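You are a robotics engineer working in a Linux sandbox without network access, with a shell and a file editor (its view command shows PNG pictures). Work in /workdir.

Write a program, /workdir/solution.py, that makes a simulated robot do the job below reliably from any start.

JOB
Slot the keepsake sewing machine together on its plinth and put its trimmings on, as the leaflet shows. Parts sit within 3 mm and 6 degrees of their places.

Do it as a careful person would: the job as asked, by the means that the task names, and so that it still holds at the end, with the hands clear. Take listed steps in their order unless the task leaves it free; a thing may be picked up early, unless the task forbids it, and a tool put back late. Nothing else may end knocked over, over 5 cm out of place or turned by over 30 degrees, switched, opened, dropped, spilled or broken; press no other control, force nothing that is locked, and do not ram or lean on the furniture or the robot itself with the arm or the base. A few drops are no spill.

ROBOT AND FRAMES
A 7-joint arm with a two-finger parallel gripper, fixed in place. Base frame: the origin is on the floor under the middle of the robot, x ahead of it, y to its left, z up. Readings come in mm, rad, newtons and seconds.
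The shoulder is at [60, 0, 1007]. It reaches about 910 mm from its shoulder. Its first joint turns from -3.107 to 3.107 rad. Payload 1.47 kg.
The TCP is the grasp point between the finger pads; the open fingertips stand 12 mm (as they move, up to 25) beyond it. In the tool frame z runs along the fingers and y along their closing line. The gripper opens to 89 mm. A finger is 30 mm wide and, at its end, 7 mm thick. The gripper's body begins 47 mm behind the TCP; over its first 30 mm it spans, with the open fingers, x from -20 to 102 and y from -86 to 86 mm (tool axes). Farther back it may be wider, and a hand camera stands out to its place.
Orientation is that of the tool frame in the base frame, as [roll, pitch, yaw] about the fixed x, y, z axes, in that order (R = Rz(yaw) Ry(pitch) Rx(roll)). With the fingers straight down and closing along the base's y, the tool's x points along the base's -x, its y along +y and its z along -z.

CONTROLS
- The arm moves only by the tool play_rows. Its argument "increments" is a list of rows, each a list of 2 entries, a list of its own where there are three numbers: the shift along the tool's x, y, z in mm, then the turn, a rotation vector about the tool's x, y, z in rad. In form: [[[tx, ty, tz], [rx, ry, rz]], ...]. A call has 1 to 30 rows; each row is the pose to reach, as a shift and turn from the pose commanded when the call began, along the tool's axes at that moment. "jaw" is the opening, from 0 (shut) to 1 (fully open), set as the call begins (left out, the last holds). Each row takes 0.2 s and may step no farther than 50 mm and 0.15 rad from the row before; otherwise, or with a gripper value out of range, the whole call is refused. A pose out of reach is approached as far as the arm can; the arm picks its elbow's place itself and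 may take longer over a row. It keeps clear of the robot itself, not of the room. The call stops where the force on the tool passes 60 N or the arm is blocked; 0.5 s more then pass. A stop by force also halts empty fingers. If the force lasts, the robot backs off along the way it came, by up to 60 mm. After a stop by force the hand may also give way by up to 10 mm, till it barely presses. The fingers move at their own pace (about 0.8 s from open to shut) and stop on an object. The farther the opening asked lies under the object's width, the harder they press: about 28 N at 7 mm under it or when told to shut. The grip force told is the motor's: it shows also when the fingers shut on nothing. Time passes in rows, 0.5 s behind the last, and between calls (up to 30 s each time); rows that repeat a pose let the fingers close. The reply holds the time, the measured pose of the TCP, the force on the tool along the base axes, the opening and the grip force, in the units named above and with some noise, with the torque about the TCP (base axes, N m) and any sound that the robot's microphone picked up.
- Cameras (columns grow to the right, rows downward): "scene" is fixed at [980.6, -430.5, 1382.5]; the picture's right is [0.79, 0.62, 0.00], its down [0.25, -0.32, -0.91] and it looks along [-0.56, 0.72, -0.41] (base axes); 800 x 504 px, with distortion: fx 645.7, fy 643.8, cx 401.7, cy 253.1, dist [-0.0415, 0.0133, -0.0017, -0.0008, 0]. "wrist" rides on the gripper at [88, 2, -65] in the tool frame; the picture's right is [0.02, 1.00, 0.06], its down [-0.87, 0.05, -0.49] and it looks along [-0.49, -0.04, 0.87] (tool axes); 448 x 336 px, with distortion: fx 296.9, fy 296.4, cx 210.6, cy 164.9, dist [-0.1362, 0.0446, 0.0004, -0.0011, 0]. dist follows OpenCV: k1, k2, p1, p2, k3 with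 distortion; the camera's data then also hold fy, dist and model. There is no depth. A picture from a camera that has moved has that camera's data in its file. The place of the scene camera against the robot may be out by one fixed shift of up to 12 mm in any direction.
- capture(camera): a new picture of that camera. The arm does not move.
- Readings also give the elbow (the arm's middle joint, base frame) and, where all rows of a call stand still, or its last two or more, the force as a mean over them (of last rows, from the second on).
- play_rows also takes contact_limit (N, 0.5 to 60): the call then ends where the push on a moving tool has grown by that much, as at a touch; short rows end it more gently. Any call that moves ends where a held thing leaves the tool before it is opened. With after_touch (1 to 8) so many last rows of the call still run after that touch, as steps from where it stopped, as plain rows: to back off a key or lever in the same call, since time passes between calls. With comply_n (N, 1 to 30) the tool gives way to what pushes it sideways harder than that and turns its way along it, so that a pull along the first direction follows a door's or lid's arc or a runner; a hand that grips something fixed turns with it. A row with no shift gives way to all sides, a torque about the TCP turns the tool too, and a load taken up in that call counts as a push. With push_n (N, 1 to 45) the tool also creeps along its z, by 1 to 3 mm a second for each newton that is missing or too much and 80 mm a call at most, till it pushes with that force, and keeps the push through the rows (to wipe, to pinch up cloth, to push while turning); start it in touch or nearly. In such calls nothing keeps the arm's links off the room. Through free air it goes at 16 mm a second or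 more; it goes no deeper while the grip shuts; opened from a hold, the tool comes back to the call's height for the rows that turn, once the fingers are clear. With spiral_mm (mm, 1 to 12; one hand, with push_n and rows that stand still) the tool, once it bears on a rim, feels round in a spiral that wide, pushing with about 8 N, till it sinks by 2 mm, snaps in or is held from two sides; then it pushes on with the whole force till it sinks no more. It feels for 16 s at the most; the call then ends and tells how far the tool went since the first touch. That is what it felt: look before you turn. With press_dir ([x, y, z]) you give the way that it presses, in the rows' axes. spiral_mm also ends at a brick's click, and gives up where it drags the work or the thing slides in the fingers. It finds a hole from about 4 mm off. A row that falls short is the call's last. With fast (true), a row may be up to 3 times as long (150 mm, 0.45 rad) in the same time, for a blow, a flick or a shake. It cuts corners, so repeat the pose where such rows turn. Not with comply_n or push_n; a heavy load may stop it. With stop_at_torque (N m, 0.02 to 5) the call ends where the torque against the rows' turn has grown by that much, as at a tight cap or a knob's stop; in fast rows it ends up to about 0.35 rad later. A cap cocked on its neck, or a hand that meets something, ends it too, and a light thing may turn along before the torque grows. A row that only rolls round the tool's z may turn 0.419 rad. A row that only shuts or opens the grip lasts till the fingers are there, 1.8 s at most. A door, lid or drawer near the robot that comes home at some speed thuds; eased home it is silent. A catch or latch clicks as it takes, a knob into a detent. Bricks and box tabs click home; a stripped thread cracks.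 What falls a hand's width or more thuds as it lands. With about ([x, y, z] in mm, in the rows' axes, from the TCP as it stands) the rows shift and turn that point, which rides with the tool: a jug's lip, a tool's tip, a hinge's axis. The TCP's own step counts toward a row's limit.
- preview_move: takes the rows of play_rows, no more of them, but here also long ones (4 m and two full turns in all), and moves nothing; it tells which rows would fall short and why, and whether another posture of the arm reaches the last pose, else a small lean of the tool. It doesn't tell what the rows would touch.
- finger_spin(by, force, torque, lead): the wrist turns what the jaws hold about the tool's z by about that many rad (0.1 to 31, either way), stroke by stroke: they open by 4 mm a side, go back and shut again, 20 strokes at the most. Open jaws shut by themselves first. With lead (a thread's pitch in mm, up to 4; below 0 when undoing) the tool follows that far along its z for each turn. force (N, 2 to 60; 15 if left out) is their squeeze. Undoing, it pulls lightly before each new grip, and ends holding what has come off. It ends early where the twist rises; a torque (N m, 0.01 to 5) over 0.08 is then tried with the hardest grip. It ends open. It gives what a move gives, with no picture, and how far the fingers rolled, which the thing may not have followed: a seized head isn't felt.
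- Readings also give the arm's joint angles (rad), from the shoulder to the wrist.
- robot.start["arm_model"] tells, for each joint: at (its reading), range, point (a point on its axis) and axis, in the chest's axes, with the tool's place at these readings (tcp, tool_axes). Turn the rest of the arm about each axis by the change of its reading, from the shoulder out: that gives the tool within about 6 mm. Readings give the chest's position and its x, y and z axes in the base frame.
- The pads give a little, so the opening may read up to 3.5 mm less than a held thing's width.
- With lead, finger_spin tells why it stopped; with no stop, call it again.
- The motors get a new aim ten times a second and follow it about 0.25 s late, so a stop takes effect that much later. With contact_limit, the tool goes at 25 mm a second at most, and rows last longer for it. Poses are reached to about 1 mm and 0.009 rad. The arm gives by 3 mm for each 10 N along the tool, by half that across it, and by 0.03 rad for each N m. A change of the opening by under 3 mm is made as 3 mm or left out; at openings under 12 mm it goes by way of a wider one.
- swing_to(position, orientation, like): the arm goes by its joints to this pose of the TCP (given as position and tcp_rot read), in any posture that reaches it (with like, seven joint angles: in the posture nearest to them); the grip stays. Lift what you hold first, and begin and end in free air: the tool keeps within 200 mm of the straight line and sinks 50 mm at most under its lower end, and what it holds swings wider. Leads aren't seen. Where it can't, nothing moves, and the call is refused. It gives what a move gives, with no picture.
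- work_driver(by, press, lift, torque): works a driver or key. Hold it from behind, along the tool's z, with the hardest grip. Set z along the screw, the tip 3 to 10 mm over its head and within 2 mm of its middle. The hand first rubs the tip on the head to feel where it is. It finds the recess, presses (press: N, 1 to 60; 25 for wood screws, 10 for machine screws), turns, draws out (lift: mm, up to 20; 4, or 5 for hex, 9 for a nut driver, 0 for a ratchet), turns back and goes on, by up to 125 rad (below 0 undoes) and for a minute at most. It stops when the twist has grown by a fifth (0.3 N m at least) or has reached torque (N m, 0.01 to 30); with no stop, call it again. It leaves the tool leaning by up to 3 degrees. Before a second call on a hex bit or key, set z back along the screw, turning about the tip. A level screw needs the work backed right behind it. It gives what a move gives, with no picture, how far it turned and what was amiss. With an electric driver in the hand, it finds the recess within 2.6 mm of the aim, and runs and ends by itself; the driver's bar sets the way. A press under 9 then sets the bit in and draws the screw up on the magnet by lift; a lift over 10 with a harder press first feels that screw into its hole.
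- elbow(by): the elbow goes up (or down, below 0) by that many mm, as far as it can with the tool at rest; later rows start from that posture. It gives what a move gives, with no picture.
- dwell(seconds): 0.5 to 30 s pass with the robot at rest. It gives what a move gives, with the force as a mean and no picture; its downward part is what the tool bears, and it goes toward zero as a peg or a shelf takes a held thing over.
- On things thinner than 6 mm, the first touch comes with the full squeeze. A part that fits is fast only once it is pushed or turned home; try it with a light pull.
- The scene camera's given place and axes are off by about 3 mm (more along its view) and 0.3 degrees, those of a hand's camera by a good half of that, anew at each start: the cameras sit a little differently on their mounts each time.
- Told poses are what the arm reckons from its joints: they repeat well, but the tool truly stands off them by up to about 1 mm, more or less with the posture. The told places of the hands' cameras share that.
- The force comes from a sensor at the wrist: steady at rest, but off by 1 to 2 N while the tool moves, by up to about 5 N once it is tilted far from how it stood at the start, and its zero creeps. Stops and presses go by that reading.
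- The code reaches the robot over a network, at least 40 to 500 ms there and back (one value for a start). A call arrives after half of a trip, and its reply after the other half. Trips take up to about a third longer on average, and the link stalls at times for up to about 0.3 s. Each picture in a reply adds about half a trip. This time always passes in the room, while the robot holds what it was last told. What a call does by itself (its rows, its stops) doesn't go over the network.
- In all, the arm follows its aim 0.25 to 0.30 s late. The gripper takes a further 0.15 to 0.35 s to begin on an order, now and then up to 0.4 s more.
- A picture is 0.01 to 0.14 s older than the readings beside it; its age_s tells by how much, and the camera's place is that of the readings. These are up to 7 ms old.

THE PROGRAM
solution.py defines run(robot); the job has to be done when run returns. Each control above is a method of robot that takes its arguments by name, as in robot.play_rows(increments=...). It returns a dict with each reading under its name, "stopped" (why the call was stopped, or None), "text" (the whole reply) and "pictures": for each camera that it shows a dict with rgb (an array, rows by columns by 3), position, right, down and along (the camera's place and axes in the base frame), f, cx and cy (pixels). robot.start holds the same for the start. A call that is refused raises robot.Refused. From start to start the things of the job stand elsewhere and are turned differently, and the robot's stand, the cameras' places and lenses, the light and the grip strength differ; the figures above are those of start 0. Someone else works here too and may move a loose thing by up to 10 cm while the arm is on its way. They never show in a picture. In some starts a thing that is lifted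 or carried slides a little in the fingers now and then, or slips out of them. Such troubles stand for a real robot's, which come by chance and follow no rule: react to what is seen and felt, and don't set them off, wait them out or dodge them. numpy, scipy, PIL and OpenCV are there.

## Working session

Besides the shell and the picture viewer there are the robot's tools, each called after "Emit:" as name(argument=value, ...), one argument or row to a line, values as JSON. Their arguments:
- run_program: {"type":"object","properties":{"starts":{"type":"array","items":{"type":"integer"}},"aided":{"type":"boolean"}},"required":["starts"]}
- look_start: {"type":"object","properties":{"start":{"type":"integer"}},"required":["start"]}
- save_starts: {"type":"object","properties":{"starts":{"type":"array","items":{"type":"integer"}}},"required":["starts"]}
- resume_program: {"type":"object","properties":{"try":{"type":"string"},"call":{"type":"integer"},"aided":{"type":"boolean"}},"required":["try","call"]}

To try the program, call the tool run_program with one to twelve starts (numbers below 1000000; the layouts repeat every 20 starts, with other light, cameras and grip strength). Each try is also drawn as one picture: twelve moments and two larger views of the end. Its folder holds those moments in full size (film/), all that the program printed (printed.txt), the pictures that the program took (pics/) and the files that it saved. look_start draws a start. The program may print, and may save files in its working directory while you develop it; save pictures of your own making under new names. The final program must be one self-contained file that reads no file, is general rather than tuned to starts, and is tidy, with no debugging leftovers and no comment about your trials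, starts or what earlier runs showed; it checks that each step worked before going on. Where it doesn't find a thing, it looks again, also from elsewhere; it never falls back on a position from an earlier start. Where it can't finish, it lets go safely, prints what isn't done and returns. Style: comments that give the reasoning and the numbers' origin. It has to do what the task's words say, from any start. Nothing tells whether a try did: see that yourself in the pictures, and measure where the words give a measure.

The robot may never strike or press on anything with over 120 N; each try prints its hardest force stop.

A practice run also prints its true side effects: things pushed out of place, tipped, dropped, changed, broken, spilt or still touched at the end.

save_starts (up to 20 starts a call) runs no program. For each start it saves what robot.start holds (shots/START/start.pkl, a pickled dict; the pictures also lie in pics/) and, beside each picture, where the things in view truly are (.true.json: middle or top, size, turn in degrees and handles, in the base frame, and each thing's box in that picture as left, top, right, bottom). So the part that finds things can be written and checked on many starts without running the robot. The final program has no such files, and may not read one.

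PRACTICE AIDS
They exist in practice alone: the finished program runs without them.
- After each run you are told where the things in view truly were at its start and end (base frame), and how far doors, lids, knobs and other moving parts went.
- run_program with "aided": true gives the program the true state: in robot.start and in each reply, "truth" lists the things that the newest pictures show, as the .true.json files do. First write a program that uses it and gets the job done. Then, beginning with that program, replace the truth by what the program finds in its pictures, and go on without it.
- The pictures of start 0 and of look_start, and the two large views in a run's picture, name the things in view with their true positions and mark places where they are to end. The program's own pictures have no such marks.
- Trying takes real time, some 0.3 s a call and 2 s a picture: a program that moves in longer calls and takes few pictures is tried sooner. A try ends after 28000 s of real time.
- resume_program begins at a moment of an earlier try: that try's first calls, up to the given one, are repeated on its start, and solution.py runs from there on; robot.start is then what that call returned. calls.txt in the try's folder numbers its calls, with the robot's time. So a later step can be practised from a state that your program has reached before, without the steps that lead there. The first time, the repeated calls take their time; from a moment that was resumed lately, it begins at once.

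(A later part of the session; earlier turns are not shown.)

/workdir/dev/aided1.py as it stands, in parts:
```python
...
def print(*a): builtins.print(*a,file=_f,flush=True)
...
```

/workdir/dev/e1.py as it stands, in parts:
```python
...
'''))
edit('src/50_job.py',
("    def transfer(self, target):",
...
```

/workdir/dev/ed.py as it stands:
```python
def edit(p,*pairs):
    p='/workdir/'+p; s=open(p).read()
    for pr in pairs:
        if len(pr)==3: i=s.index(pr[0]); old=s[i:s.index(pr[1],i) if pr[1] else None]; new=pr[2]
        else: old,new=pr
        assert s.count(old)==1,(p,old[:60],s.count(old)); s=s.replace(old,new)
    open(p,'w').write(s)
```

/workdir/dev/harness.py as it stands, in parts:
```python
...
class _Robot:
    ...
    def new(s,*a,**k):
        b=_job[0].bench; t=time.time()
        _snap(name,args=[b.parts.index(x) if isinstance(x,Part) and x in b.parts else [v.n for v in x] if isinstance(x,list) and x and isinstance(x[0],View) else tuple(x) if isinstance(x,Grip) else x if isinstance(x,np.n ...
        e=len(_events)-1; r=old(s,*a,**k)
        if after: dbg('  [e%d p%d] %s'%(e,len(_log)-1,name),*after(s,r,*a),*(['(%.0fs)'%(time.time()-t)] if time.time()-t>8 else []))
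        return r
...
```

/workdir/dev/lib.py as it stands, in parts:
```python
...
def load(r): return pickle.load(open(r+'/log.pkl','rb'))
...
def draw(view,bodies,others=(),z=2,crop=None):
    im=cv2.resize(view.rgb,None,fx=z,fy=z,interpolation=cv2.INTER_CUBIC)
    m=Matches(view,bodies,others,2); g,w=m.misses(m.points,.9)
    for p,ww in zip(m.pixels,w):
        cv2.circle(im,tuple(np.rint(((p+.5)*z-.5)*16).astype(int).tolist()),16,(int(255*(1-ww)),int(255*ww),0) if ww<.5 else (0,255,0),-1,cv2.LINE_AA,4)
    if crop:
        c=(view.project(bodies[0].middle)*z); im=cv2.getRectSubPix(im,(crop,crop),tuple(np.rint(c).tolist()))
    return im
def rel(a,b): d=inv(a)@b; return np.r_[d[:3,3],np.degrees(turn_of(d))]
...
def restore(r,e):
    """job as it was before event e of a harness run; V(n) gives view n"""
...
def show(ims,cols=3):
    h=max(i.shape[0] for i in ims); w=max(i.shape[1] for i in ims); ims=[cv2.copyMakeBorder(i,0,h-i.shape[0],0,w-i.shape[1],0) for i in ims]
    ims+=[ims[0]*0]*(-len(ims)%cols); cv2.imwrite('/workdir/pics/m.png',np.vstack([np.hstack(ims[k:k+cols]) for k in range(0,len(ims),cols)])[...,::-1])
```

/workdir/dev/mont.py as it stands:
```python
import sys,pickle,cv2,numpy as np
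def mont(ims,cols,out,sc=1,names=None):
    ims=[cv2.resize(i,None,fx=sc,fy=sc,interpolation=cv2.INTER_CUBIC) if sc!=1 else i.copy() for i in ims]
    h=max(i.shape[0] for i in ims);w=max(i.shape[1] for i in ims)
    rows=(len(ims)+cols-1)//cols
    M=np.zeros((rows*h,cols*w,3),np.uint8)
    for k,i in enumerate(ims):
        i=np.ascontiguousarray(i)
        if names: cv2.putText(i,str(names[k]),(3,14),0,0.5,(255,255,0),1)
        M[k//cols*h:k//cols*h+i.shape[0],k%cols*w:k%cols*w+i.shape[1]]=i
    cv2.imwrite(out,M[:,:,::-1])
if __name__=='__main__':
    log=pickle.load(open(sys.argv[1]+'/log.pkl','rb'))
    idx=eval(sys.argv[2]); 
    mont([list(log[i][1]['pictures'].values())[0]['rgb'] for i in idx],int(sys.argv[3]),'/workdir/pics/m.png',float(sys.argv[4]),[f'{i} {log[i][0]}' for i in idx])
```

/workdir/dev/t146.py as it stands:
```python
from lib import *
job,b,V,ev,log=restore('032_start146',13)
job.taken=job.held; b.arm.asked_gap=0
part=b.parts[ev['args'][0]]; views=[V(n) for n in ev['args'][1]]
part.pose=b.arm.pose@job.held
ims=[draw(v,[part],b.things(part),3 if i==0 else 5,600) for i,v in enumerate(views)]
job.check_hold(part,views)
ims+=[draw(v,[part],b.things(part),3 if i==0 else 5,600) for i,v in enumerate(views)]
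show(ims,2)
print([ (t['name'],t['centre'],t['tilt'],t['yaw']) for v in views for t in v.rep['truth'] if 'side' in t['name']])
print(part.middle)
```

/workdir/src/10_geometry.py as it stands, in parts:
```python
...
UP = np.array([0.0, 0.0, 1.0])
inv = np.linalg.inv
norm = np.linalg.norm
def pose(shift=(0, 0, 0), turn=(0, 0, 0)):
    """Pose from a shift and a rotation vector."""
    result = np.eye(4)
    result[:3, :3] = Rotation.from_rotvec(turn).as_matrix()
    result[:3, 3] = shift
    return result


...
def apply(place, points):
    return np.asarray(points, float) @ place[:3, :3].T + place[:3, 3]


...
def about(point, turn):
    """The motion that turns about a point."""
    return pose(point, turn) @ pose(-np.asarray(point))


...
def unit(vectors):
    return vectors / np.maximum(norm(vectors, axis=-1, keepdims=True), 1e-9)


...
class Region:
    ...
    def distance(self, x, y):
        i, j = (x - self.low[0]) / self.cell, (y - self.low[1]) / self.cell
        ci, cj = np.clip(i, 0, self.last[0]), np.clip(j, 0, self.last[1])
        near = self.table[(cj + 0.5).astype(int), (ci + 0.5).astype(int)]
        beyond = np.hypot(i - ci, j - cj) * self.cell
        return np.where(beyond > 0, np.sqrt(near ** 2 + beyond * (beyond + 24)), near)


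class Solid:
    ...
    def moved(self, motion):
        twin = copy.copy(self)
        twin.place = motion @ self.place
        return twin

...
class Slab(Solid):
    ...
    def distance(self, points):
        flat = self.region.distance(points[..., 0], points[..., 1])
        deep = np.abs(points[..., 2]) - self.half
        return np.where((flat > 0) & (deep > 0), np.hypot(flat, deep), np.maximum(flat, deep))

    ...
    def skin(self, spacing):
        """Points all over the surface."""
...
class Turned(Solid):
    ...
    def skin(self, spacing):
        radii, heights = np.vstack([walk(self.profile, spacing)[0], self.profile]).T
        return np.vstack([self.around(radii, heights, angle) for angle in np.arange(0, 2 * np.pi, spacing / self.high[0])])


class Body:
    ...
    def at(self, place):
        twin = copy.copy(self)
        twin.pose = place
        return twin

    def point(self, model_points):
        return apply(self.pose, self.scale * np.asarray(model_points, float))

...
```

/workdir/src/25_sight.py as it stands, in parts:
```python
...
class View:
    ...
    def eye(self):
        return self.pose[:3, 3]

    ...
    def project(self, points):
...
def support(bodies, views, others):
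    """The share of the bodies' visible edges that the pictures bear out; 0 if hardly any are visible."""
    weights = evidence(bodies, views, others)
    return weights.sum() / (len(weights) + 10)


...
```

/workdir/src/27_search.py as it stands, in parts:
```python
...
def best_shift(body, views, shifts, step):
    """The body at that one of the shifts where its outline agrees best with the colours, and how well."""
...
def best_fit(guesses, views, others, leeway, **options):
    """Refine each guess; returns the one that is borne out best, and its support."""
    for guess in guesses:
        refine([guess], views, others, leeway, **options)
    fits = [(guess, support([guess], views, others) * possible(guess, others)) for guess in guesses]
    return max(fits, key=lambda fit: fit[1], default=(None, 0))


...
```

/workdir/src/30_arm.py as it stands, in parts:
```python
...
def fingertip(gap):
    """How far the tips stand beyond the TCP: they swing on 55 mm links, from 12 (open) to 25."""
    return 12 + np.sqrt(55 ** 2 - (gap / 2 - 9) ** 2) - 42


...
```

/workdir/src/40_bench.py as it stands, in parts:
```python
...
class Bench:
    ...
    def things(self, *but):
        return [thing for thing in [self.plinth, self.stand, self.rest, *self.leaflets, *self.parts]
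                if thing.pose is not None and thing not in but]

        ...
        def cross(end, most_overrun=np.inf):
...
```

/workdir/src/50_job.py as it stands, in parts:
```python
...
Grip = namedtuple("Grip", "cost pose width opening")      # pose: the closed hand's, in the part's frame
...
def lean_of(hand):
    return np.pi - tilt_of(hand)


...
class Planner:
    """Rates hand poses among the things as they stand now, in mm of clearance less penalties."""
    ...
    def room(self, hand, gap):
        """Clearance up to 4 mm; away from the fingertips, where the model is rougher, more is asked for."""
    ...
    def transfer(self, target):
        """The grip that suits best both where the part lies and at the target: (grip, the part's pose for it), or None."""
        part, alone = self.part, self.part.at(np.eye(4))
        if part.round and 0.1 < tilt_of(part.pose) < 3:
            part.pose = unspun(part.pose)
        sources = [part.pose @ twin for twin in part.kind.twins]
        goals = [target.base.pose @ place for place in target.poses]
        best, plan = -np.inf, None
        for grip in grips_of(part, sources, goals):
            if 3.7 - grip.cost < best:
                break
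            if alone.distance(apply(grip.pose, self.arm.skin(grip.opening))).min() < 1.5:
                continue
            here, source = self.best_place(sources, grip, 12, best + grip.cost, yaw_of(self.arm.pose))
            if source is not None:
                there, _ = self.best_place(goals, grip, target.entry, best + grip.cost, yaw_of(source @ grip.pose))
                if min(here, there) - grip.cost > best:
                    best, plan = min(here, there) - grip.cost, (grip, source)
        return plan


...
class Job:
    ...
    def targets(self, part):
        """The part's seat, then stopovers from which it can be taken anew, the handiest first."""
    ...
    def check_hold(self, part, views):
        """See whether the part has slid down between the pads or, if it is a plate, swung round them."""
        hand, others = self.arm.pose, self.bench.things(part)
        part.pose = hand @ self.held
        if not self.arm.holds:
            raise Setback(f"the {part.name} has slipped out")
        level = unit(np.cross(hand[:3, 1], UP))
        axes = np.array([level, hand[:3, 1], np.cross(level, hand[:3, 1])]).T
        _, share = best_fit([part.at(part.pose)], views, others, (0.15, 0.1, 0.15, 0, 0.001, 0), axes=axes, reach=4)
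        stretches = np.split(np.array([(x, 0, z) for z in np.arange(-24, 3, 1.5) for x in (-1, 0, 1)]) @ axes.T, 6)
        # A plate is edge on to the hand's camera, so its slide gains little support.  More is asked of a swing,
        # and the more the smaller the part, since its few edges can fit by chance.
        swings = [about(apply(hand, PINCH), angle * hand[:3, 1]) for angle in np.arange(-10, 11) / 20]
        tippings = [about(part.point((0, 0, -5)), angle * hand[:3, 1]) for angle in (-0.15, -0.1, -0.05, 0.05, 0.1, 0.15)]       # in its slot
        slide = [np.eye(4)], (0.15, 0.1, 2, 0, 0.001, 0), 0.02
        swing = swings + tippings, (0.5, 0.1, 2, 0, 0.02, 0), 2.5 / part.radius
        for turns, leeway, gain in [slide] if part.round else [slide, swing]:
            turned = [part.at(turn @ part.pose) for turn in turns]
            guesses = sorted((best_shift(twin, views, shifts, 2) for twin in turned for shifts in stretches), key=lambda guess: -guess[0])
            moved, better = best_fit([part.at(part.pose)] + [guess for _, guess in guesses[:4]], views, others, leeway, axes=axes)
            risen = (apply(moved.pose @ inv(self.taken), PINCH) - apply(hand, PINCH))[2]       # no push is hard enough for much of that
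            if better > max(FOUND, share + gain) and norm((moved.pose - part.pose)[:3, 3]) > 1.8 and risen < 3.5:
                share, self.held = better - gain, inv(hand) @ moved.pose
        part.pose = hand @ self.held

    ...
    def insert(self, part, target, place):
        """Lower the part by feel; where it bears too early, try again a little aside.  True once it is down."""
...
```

View /workdir/pics/m.png

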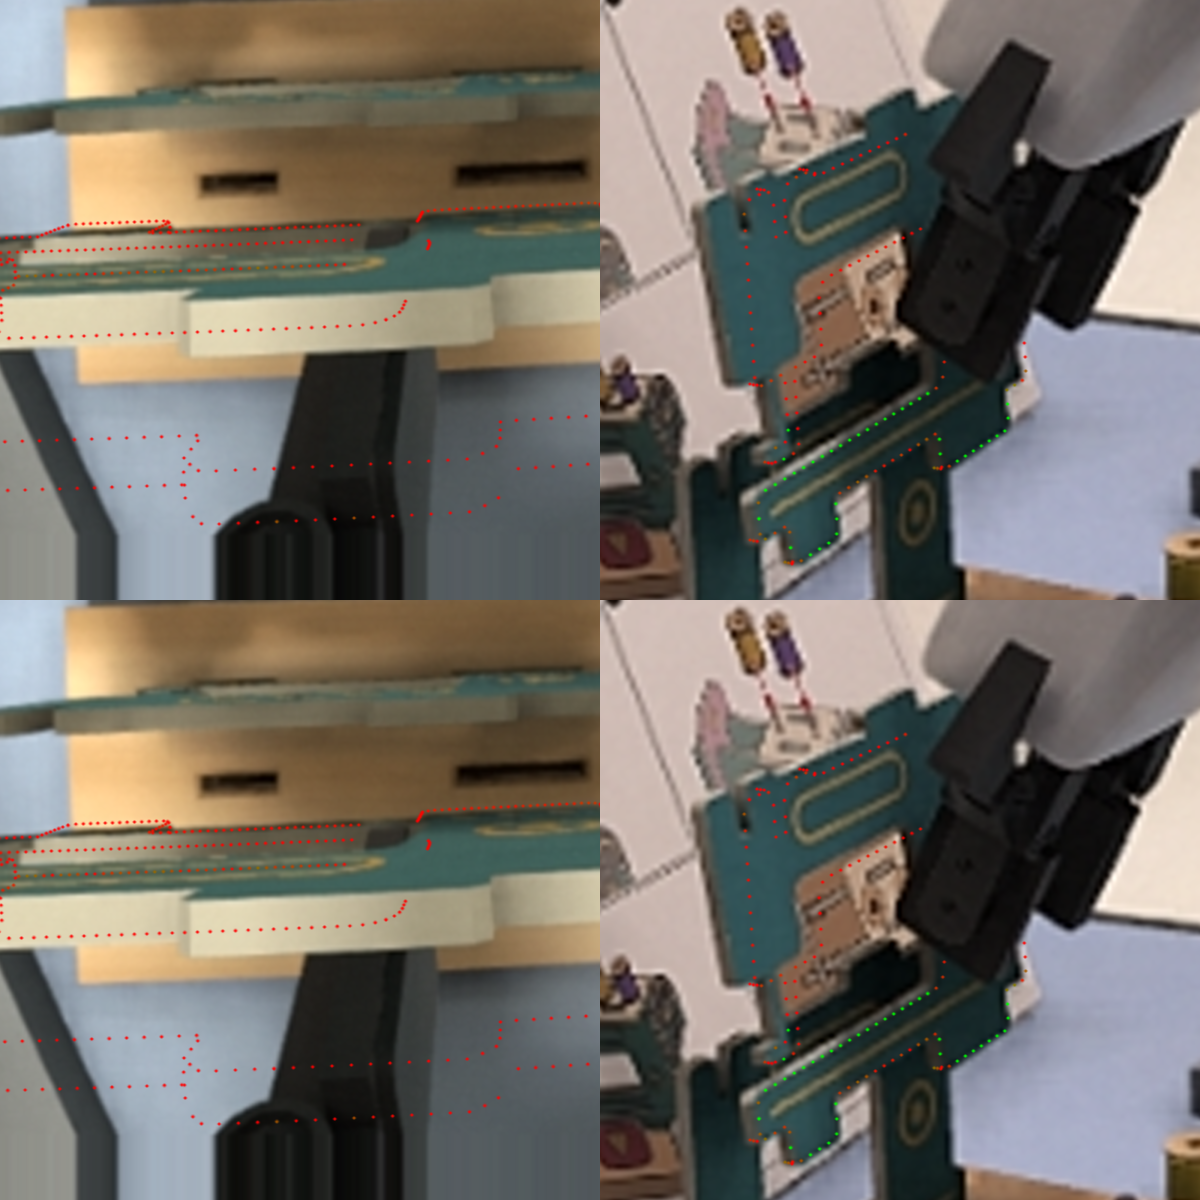

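```bash
cd /workdir/dev && cat > t146b.py <<'E'
from lib import *
job,b,V,ev,log=restore('032_start146',13)
part=b.parts[ev['args'][0]]; views=[V(n) for n in ev['args'][1]]
hand=b.arm.pose; part.pose=hand@job.held; others=b.things(part)
level = unit(np.cross(hand[:3, 1], UP))
axes = np.array([level, hand[:3, 1], np.cross(level, hand[:3, 1])]).T
best=(0,None)
for a in np.arange(-0.3,0.31,0.05):
    g=part.at(about(part.point((0,0,-5)),a*hand[:3,1])@part.pose)
    s0=support([g],views,others); c=best_shift(g,views,np.zeros((1,3)),2)[0]
    f,s=best_fit([g.at(g.pose)],views,others,(0.5,0.1,2,0,0.02,0),axes=axes)
    f2,s2=best_fit([g.at(g.pose)],views,others,(3,1,3,0.02,0.1,0.02),axes=axes,reach=10)
    print('%.2f coarse %.2f s0 %.2f tight %.2f loose %.2f'%(a,c,s0,s,s2),rel(part.pose,f.pose),rel(part.pose,f2.pose))
    best=max(best,(s2,f2),key=lambda x:x[0])
show([draw(v,[best[1]],others,3 if i==0 else 5,500) for i,v in enumerate(views)],2)
E
python3 t146b.py
```

```text
-0.30 coarse 0.15 s0 0.04 tight 0.14 loose 0.16 [ -0.    -1.33  -1.83 -19.71   0.     0.  ] [ -0.1   -2.34  -1.07 -20.48   0.07   0.23]
-0.25 coarse 0.14 s0 0.05 tight 0.12 loose 0.19 [ -0.01  -1.32  -1.68 -15.18   0.     0.  ] [  0.97  -0.13  -2.1  -12.35   0.67   1.65]
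-0.20 coarse 0.22 s0 0.11 tight 0.21 loose 0.23 [  0.02   0.4   -2.09 -11.     0.     0.  ] [  1.69   0.58  -2.25 -10.69   0.54   0.66]
-0.15 coarse 0.27 s0 0.14 tight 0.39 loose 0.41 [ 0.11  0.46 -0.96 -7.59  0.    0.  ] [ 0.45  0.45 -0.7  -7.56 -0.51  0.33]
-0.10 coarse 0.28 s0 0.19 tight 0.21 loose 0.41 [-0.04  0.67 -0.61 -5.24  0.    0.  ] [ 0.46  0.45 -0.71 -7.55 -0.52  0.34]
-0.05 coarse 0.21 s0 0.11 tight 0.20 loose 0.22 [-0.03  0.64 -0.74 -5.08  0.    0.  ] [-0.86  0.56 -0.36 -5.54 -0.71 -0.22]
-0.00 coarse 0.17 s0 0.09 tight 0.12 loose 0.14 [ 0.02  1.78 -1.48  0.82 -0.   -0.  ] [-0.21  0.89 -0.72 -2.07 -0.41 -0.76]
0.05 coarse 0.15 s0 0.08 tight 0.10 loose 0.12 [-0.02 -1.09  0.51  2.19 -0.   -0.  ] [-1.76  1.72 -1.3   2.04  0.42 -0.78]
0.10 coarse 0.13 s0 0.09 tight 0.11 loose 0.12 [-0.02 -0.99  0.01  4.4  -0.   -0.  ] [-0.35  2.09 -1.75  4.79 -0.09 -0.82]
0.15 coarse 0.12 s0 0.07 tight 0.09 loose 0.08 [ 0.   -0.23  0.53  7.69 -0.   -0.  ] [-0.98 -1.62  0.8   7.09  0.91 -0.34]
0.20 coarse 0.10 s0 0.05 tight 0.08 loose 0.11 [-0.    0.59  1.49 11.16 -0.   -0.  ] [-1.97 -3.21  1.92  8.03  2.16  1.49]
0.25 coarse 0.10 s0 0.05 tight 0.10 loose 0.14 [ 0.    0.01 -4.22 16.31 -0.   -0.  ] [ 0.92 -6.3  -0.4  12.93 -2.08 -1.4 ]
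0.30 coarse 0.11 s0 0.05 tight 0.13 loose 0.14 [ 0.01 -3.93 -1.09 16.12 -0.   -0.  ] [ 1.12 -6.36 -0.71 13.13 -1.58 -1.6 ]
```

View /workdir/pics/m.png

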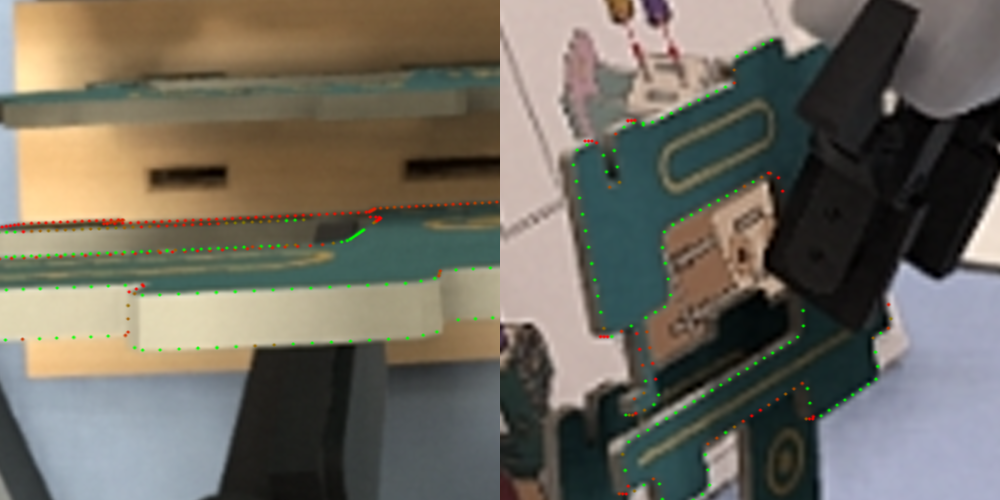

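```bash
cd /workdir && python3 - <<'E'
import sys; sys.path.insert(0,'/workdir/dev')
from ed import edit
edit('src/50_job.py',("norm((moved.pose - part.pose)[:3, 3]) > 1.8 and risen","norm(moved.skin(6) - part.skin(6), axis=1).max() > 1.8 and risen"))
E
cd dev && python3 t146.py && cat > t146c.py <<'E'
from lib import *
job,b,V,ev,log=restore('032_start146',13)
part=b.parts[ev['args'][0]]; views=[V(n) for n in ev['args'][1]]
job.taken=job.held; b.arm.asked_gap=0
for k in range(2):
    p=part.at(job.held)
    for gap in (43,33):
        sk=b.arm.skin(gap); d=p.distance(sk); far=sk[:,2]<fingertip(gap)-40
        i=np.flatnonzero(far)[d[far].argmin()]; print(gap,'far',d[i].round(1),sk[i])
        far=(sk[:,2]<fingertip(gap)-25); i=np.flatnonzero(far)[d[far].argmin()]; print(gap,'mid',d[i].round(1),sk[i], apply(inv(job.held),sk[i]))
    job.check_hold(part,views)
print(job.held)
show([V(n).rgb for n in (21,22,23)]+[cv2.resize(cv2.getRectSubPix(views[1].rgb,(112,84),tuple(views[1].project(b.arm.pose[:3,3]).tolist())),None,fx=4,fy=4,interpolation=cv2.INTER_CUBIC)],2)
E
python3 t146c.py
```

```text
[('machine side', [496.0, 509.0, 868.0], 8, -52.0), ('machine side', [511.0, 517.0, 800.0], 0, -52.0), ('machine side', [496.0, 509.0, 868.0], 8, -52.0), ('machine side', [511.0, 517.0, 800.0], 0, -52.0)]
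[497.09 508.01 867.1 ]
43 far 9.6 [ 15. -41. -19.]
43 mid 1.8 [15.  21.7 -2. ] [59.49 -3.71 54.07]
33 far 8.0 [ 15.   -17.35 -15.55]
33 mid 1.3 [15.   16.7  -1.07] [54.49 -3.28 53.25]
43 far 19.2 [ 15. -41. -19.]
43 mid 9.5 [15.  21.7 -2. ] [ 59.38 -11.4   54.03]
33 far 17.2 [ 15.   -17.35 -15.55]
33 mid 8.9 [15.   16.7  -1.07] [ 54.38 -10.87  53.27]
[[  0.     0.82   0.57  -6.53]
 [  1.    -0.    -0.   -37.68]
 [ -0.     0.57  -0.82  48.85]
 [  0.     0.     0.     1.  ]]
```

View /workdir/pics/m.png

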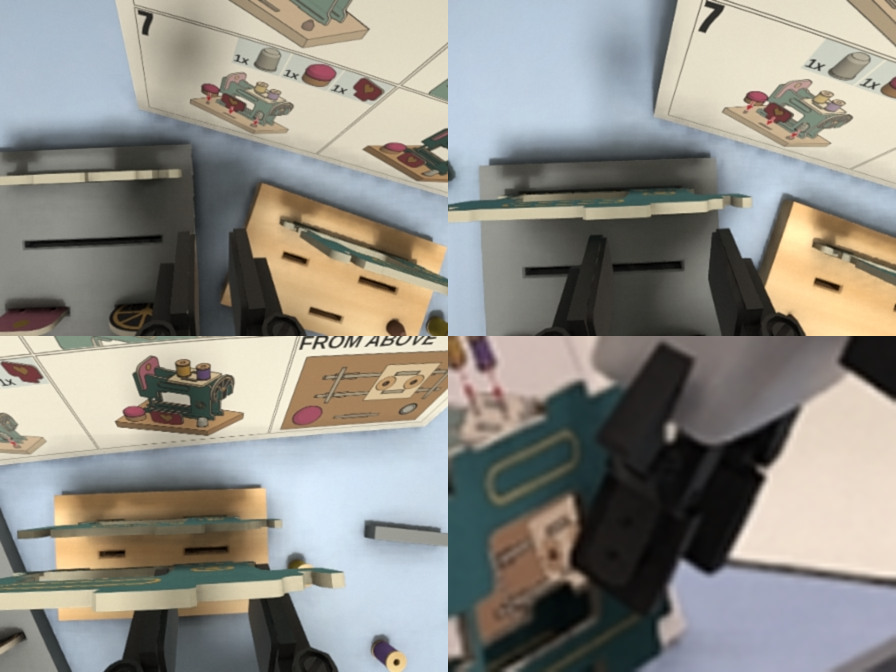

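```bash
cd /workdir && python3 - <<'E'
import sys; sys.path.insert(0,'/workdir/dev')
from ed import edit
edit('src/50_job.py',("""            if alone.distance(apply(grip.pose, self.arm.skin(grip.opening))).min() < 1.5:
                continue
""","""            spare = alone.distance(apply(grip.pose, self.arm.skin(grip.opening))).min()       # between the open hand and the part itself
            if spare < max(1.5, best + grip.cost):
                continue
"""),("""                if min(here, there) - grip.cost > best:
                    best, plan = min(here, there) - grip.cost, (grip, source)
""","""                if (score := min(spare, here, there) - grip.cost) > best:
                    best, plan = score, (grip, source)
"""))
E
cd dev && cat > plans.py <<'E'
from lib import *
for r in sys.argv[1:]:
    evs=pickle.load(open('/workdir/runs/'+r+'/events.pkl','rb'))
    for e,ev in enumerate(evs):
        if ev['tag']=='pick' and evs[e-1]['tag']=='transfer' and evs[e-2]['tag']!='transfer':
            job,b,V,_,log=restore(r,e-1); part=b.parts[ev['args'][0]]; old=Grip(*ev['args'][1]); t=time.time()
            P=Planner(b,part); plan=P.transfer(job.targets(part)[0]); new=plan[0]
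            sp=lambda g:part.at(np.eye(4)).distance(apply(g.pose,b.arm.skin(g.opening))).min()
            if abs(old.cost-new.cost)>1e-3 or sp(old)<4: print(r,e,part.name,'old %.1f w%.0f sp %.1f'%(old.cost,old.width,sp(old)),'new %.1f w%.0f sp %.1f lean %.2f room %.1f'%(new.cost,new.width,sp(new),lean_of(plan[1]@new.pose),P.room(plan[1]@new.pose,new.opening)),'%.0fs'%(time.time()-t))
E
(python3 plans.py 032_start146 032_start139 032_start136 & python3 plans.py 032_start148 032_start137 032_start120; wait)
```

```text
032_start148 38 spool deck old 0.0 w33 sp 3.7 new 0.0 w33 sp 3.7 lean 0.00 room 4.0 1s
032_start148 83 heart sign old 1.7 w53 sp 3.1 new 1.7 w53 sp 3.1 lean 0.31 room 4.0 8s
032_start137 38 spool deck old 0.0 w33 sp 3.7 new 0.0 w33 sp 3.7 lean 0.00 room 4.0 1s
032_start120 38 spool deck old 0.0 w33 sp 3.7 new 0.0 w33 sp 3.7 lean 0.00 room 4.0 1s
032_start120 83 heart sign old 1.7 w53 sp 3.4 new 1.4 w53 sp 3.4 lean 0.16 room 4.0 6s
032_start146 11 side old 2.9 w33 sp 2.0 new 3.3 w33 sp 4.9 lean 0.63 room 4.0 1s
032_start146 106 side old 7.6 w27 sp 2.4 new 7.6 w27 sp 2.4 lean 0.79 room 4.0 1s
032_start146 148 spool deck old 0.0 w33 sp 3.6 new 0.0 w33 sp 3.6 lean 0.00 room 4.0 1s
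032_start146 193 heart sign old 1.7 w52 sp 3.0 new 1.2 w52 sp 5.0 lean 0.32 room 4.0 8s
032_start139 38 spool deck old 0.0 w32 sp 3.3 new 0.0 w32 sp 3.3 lean 0.00 room 4.0 1s
032_start139 127 heart sign old 1.7 w51 sp 3.1 new 1.7 w51 sp 3.1 lean 0.32 room 4.0 11s
032_start136 11 side old 2.9 w32 sp 1.7 new 0.0 w4 sp 5.3 lean 0.00 room 4.0 10s
032_start136 38 spool deck old 0.0 w32 sp 3.2 new 0.0 w32 sp 3.2 lean 0.00 room 4.0 1s
032_start136 83 heart sign old 1.7 w50 sp 3.0 new 1.7 w50 sp 3.0 lean 0.31 room 4.0 10s
```

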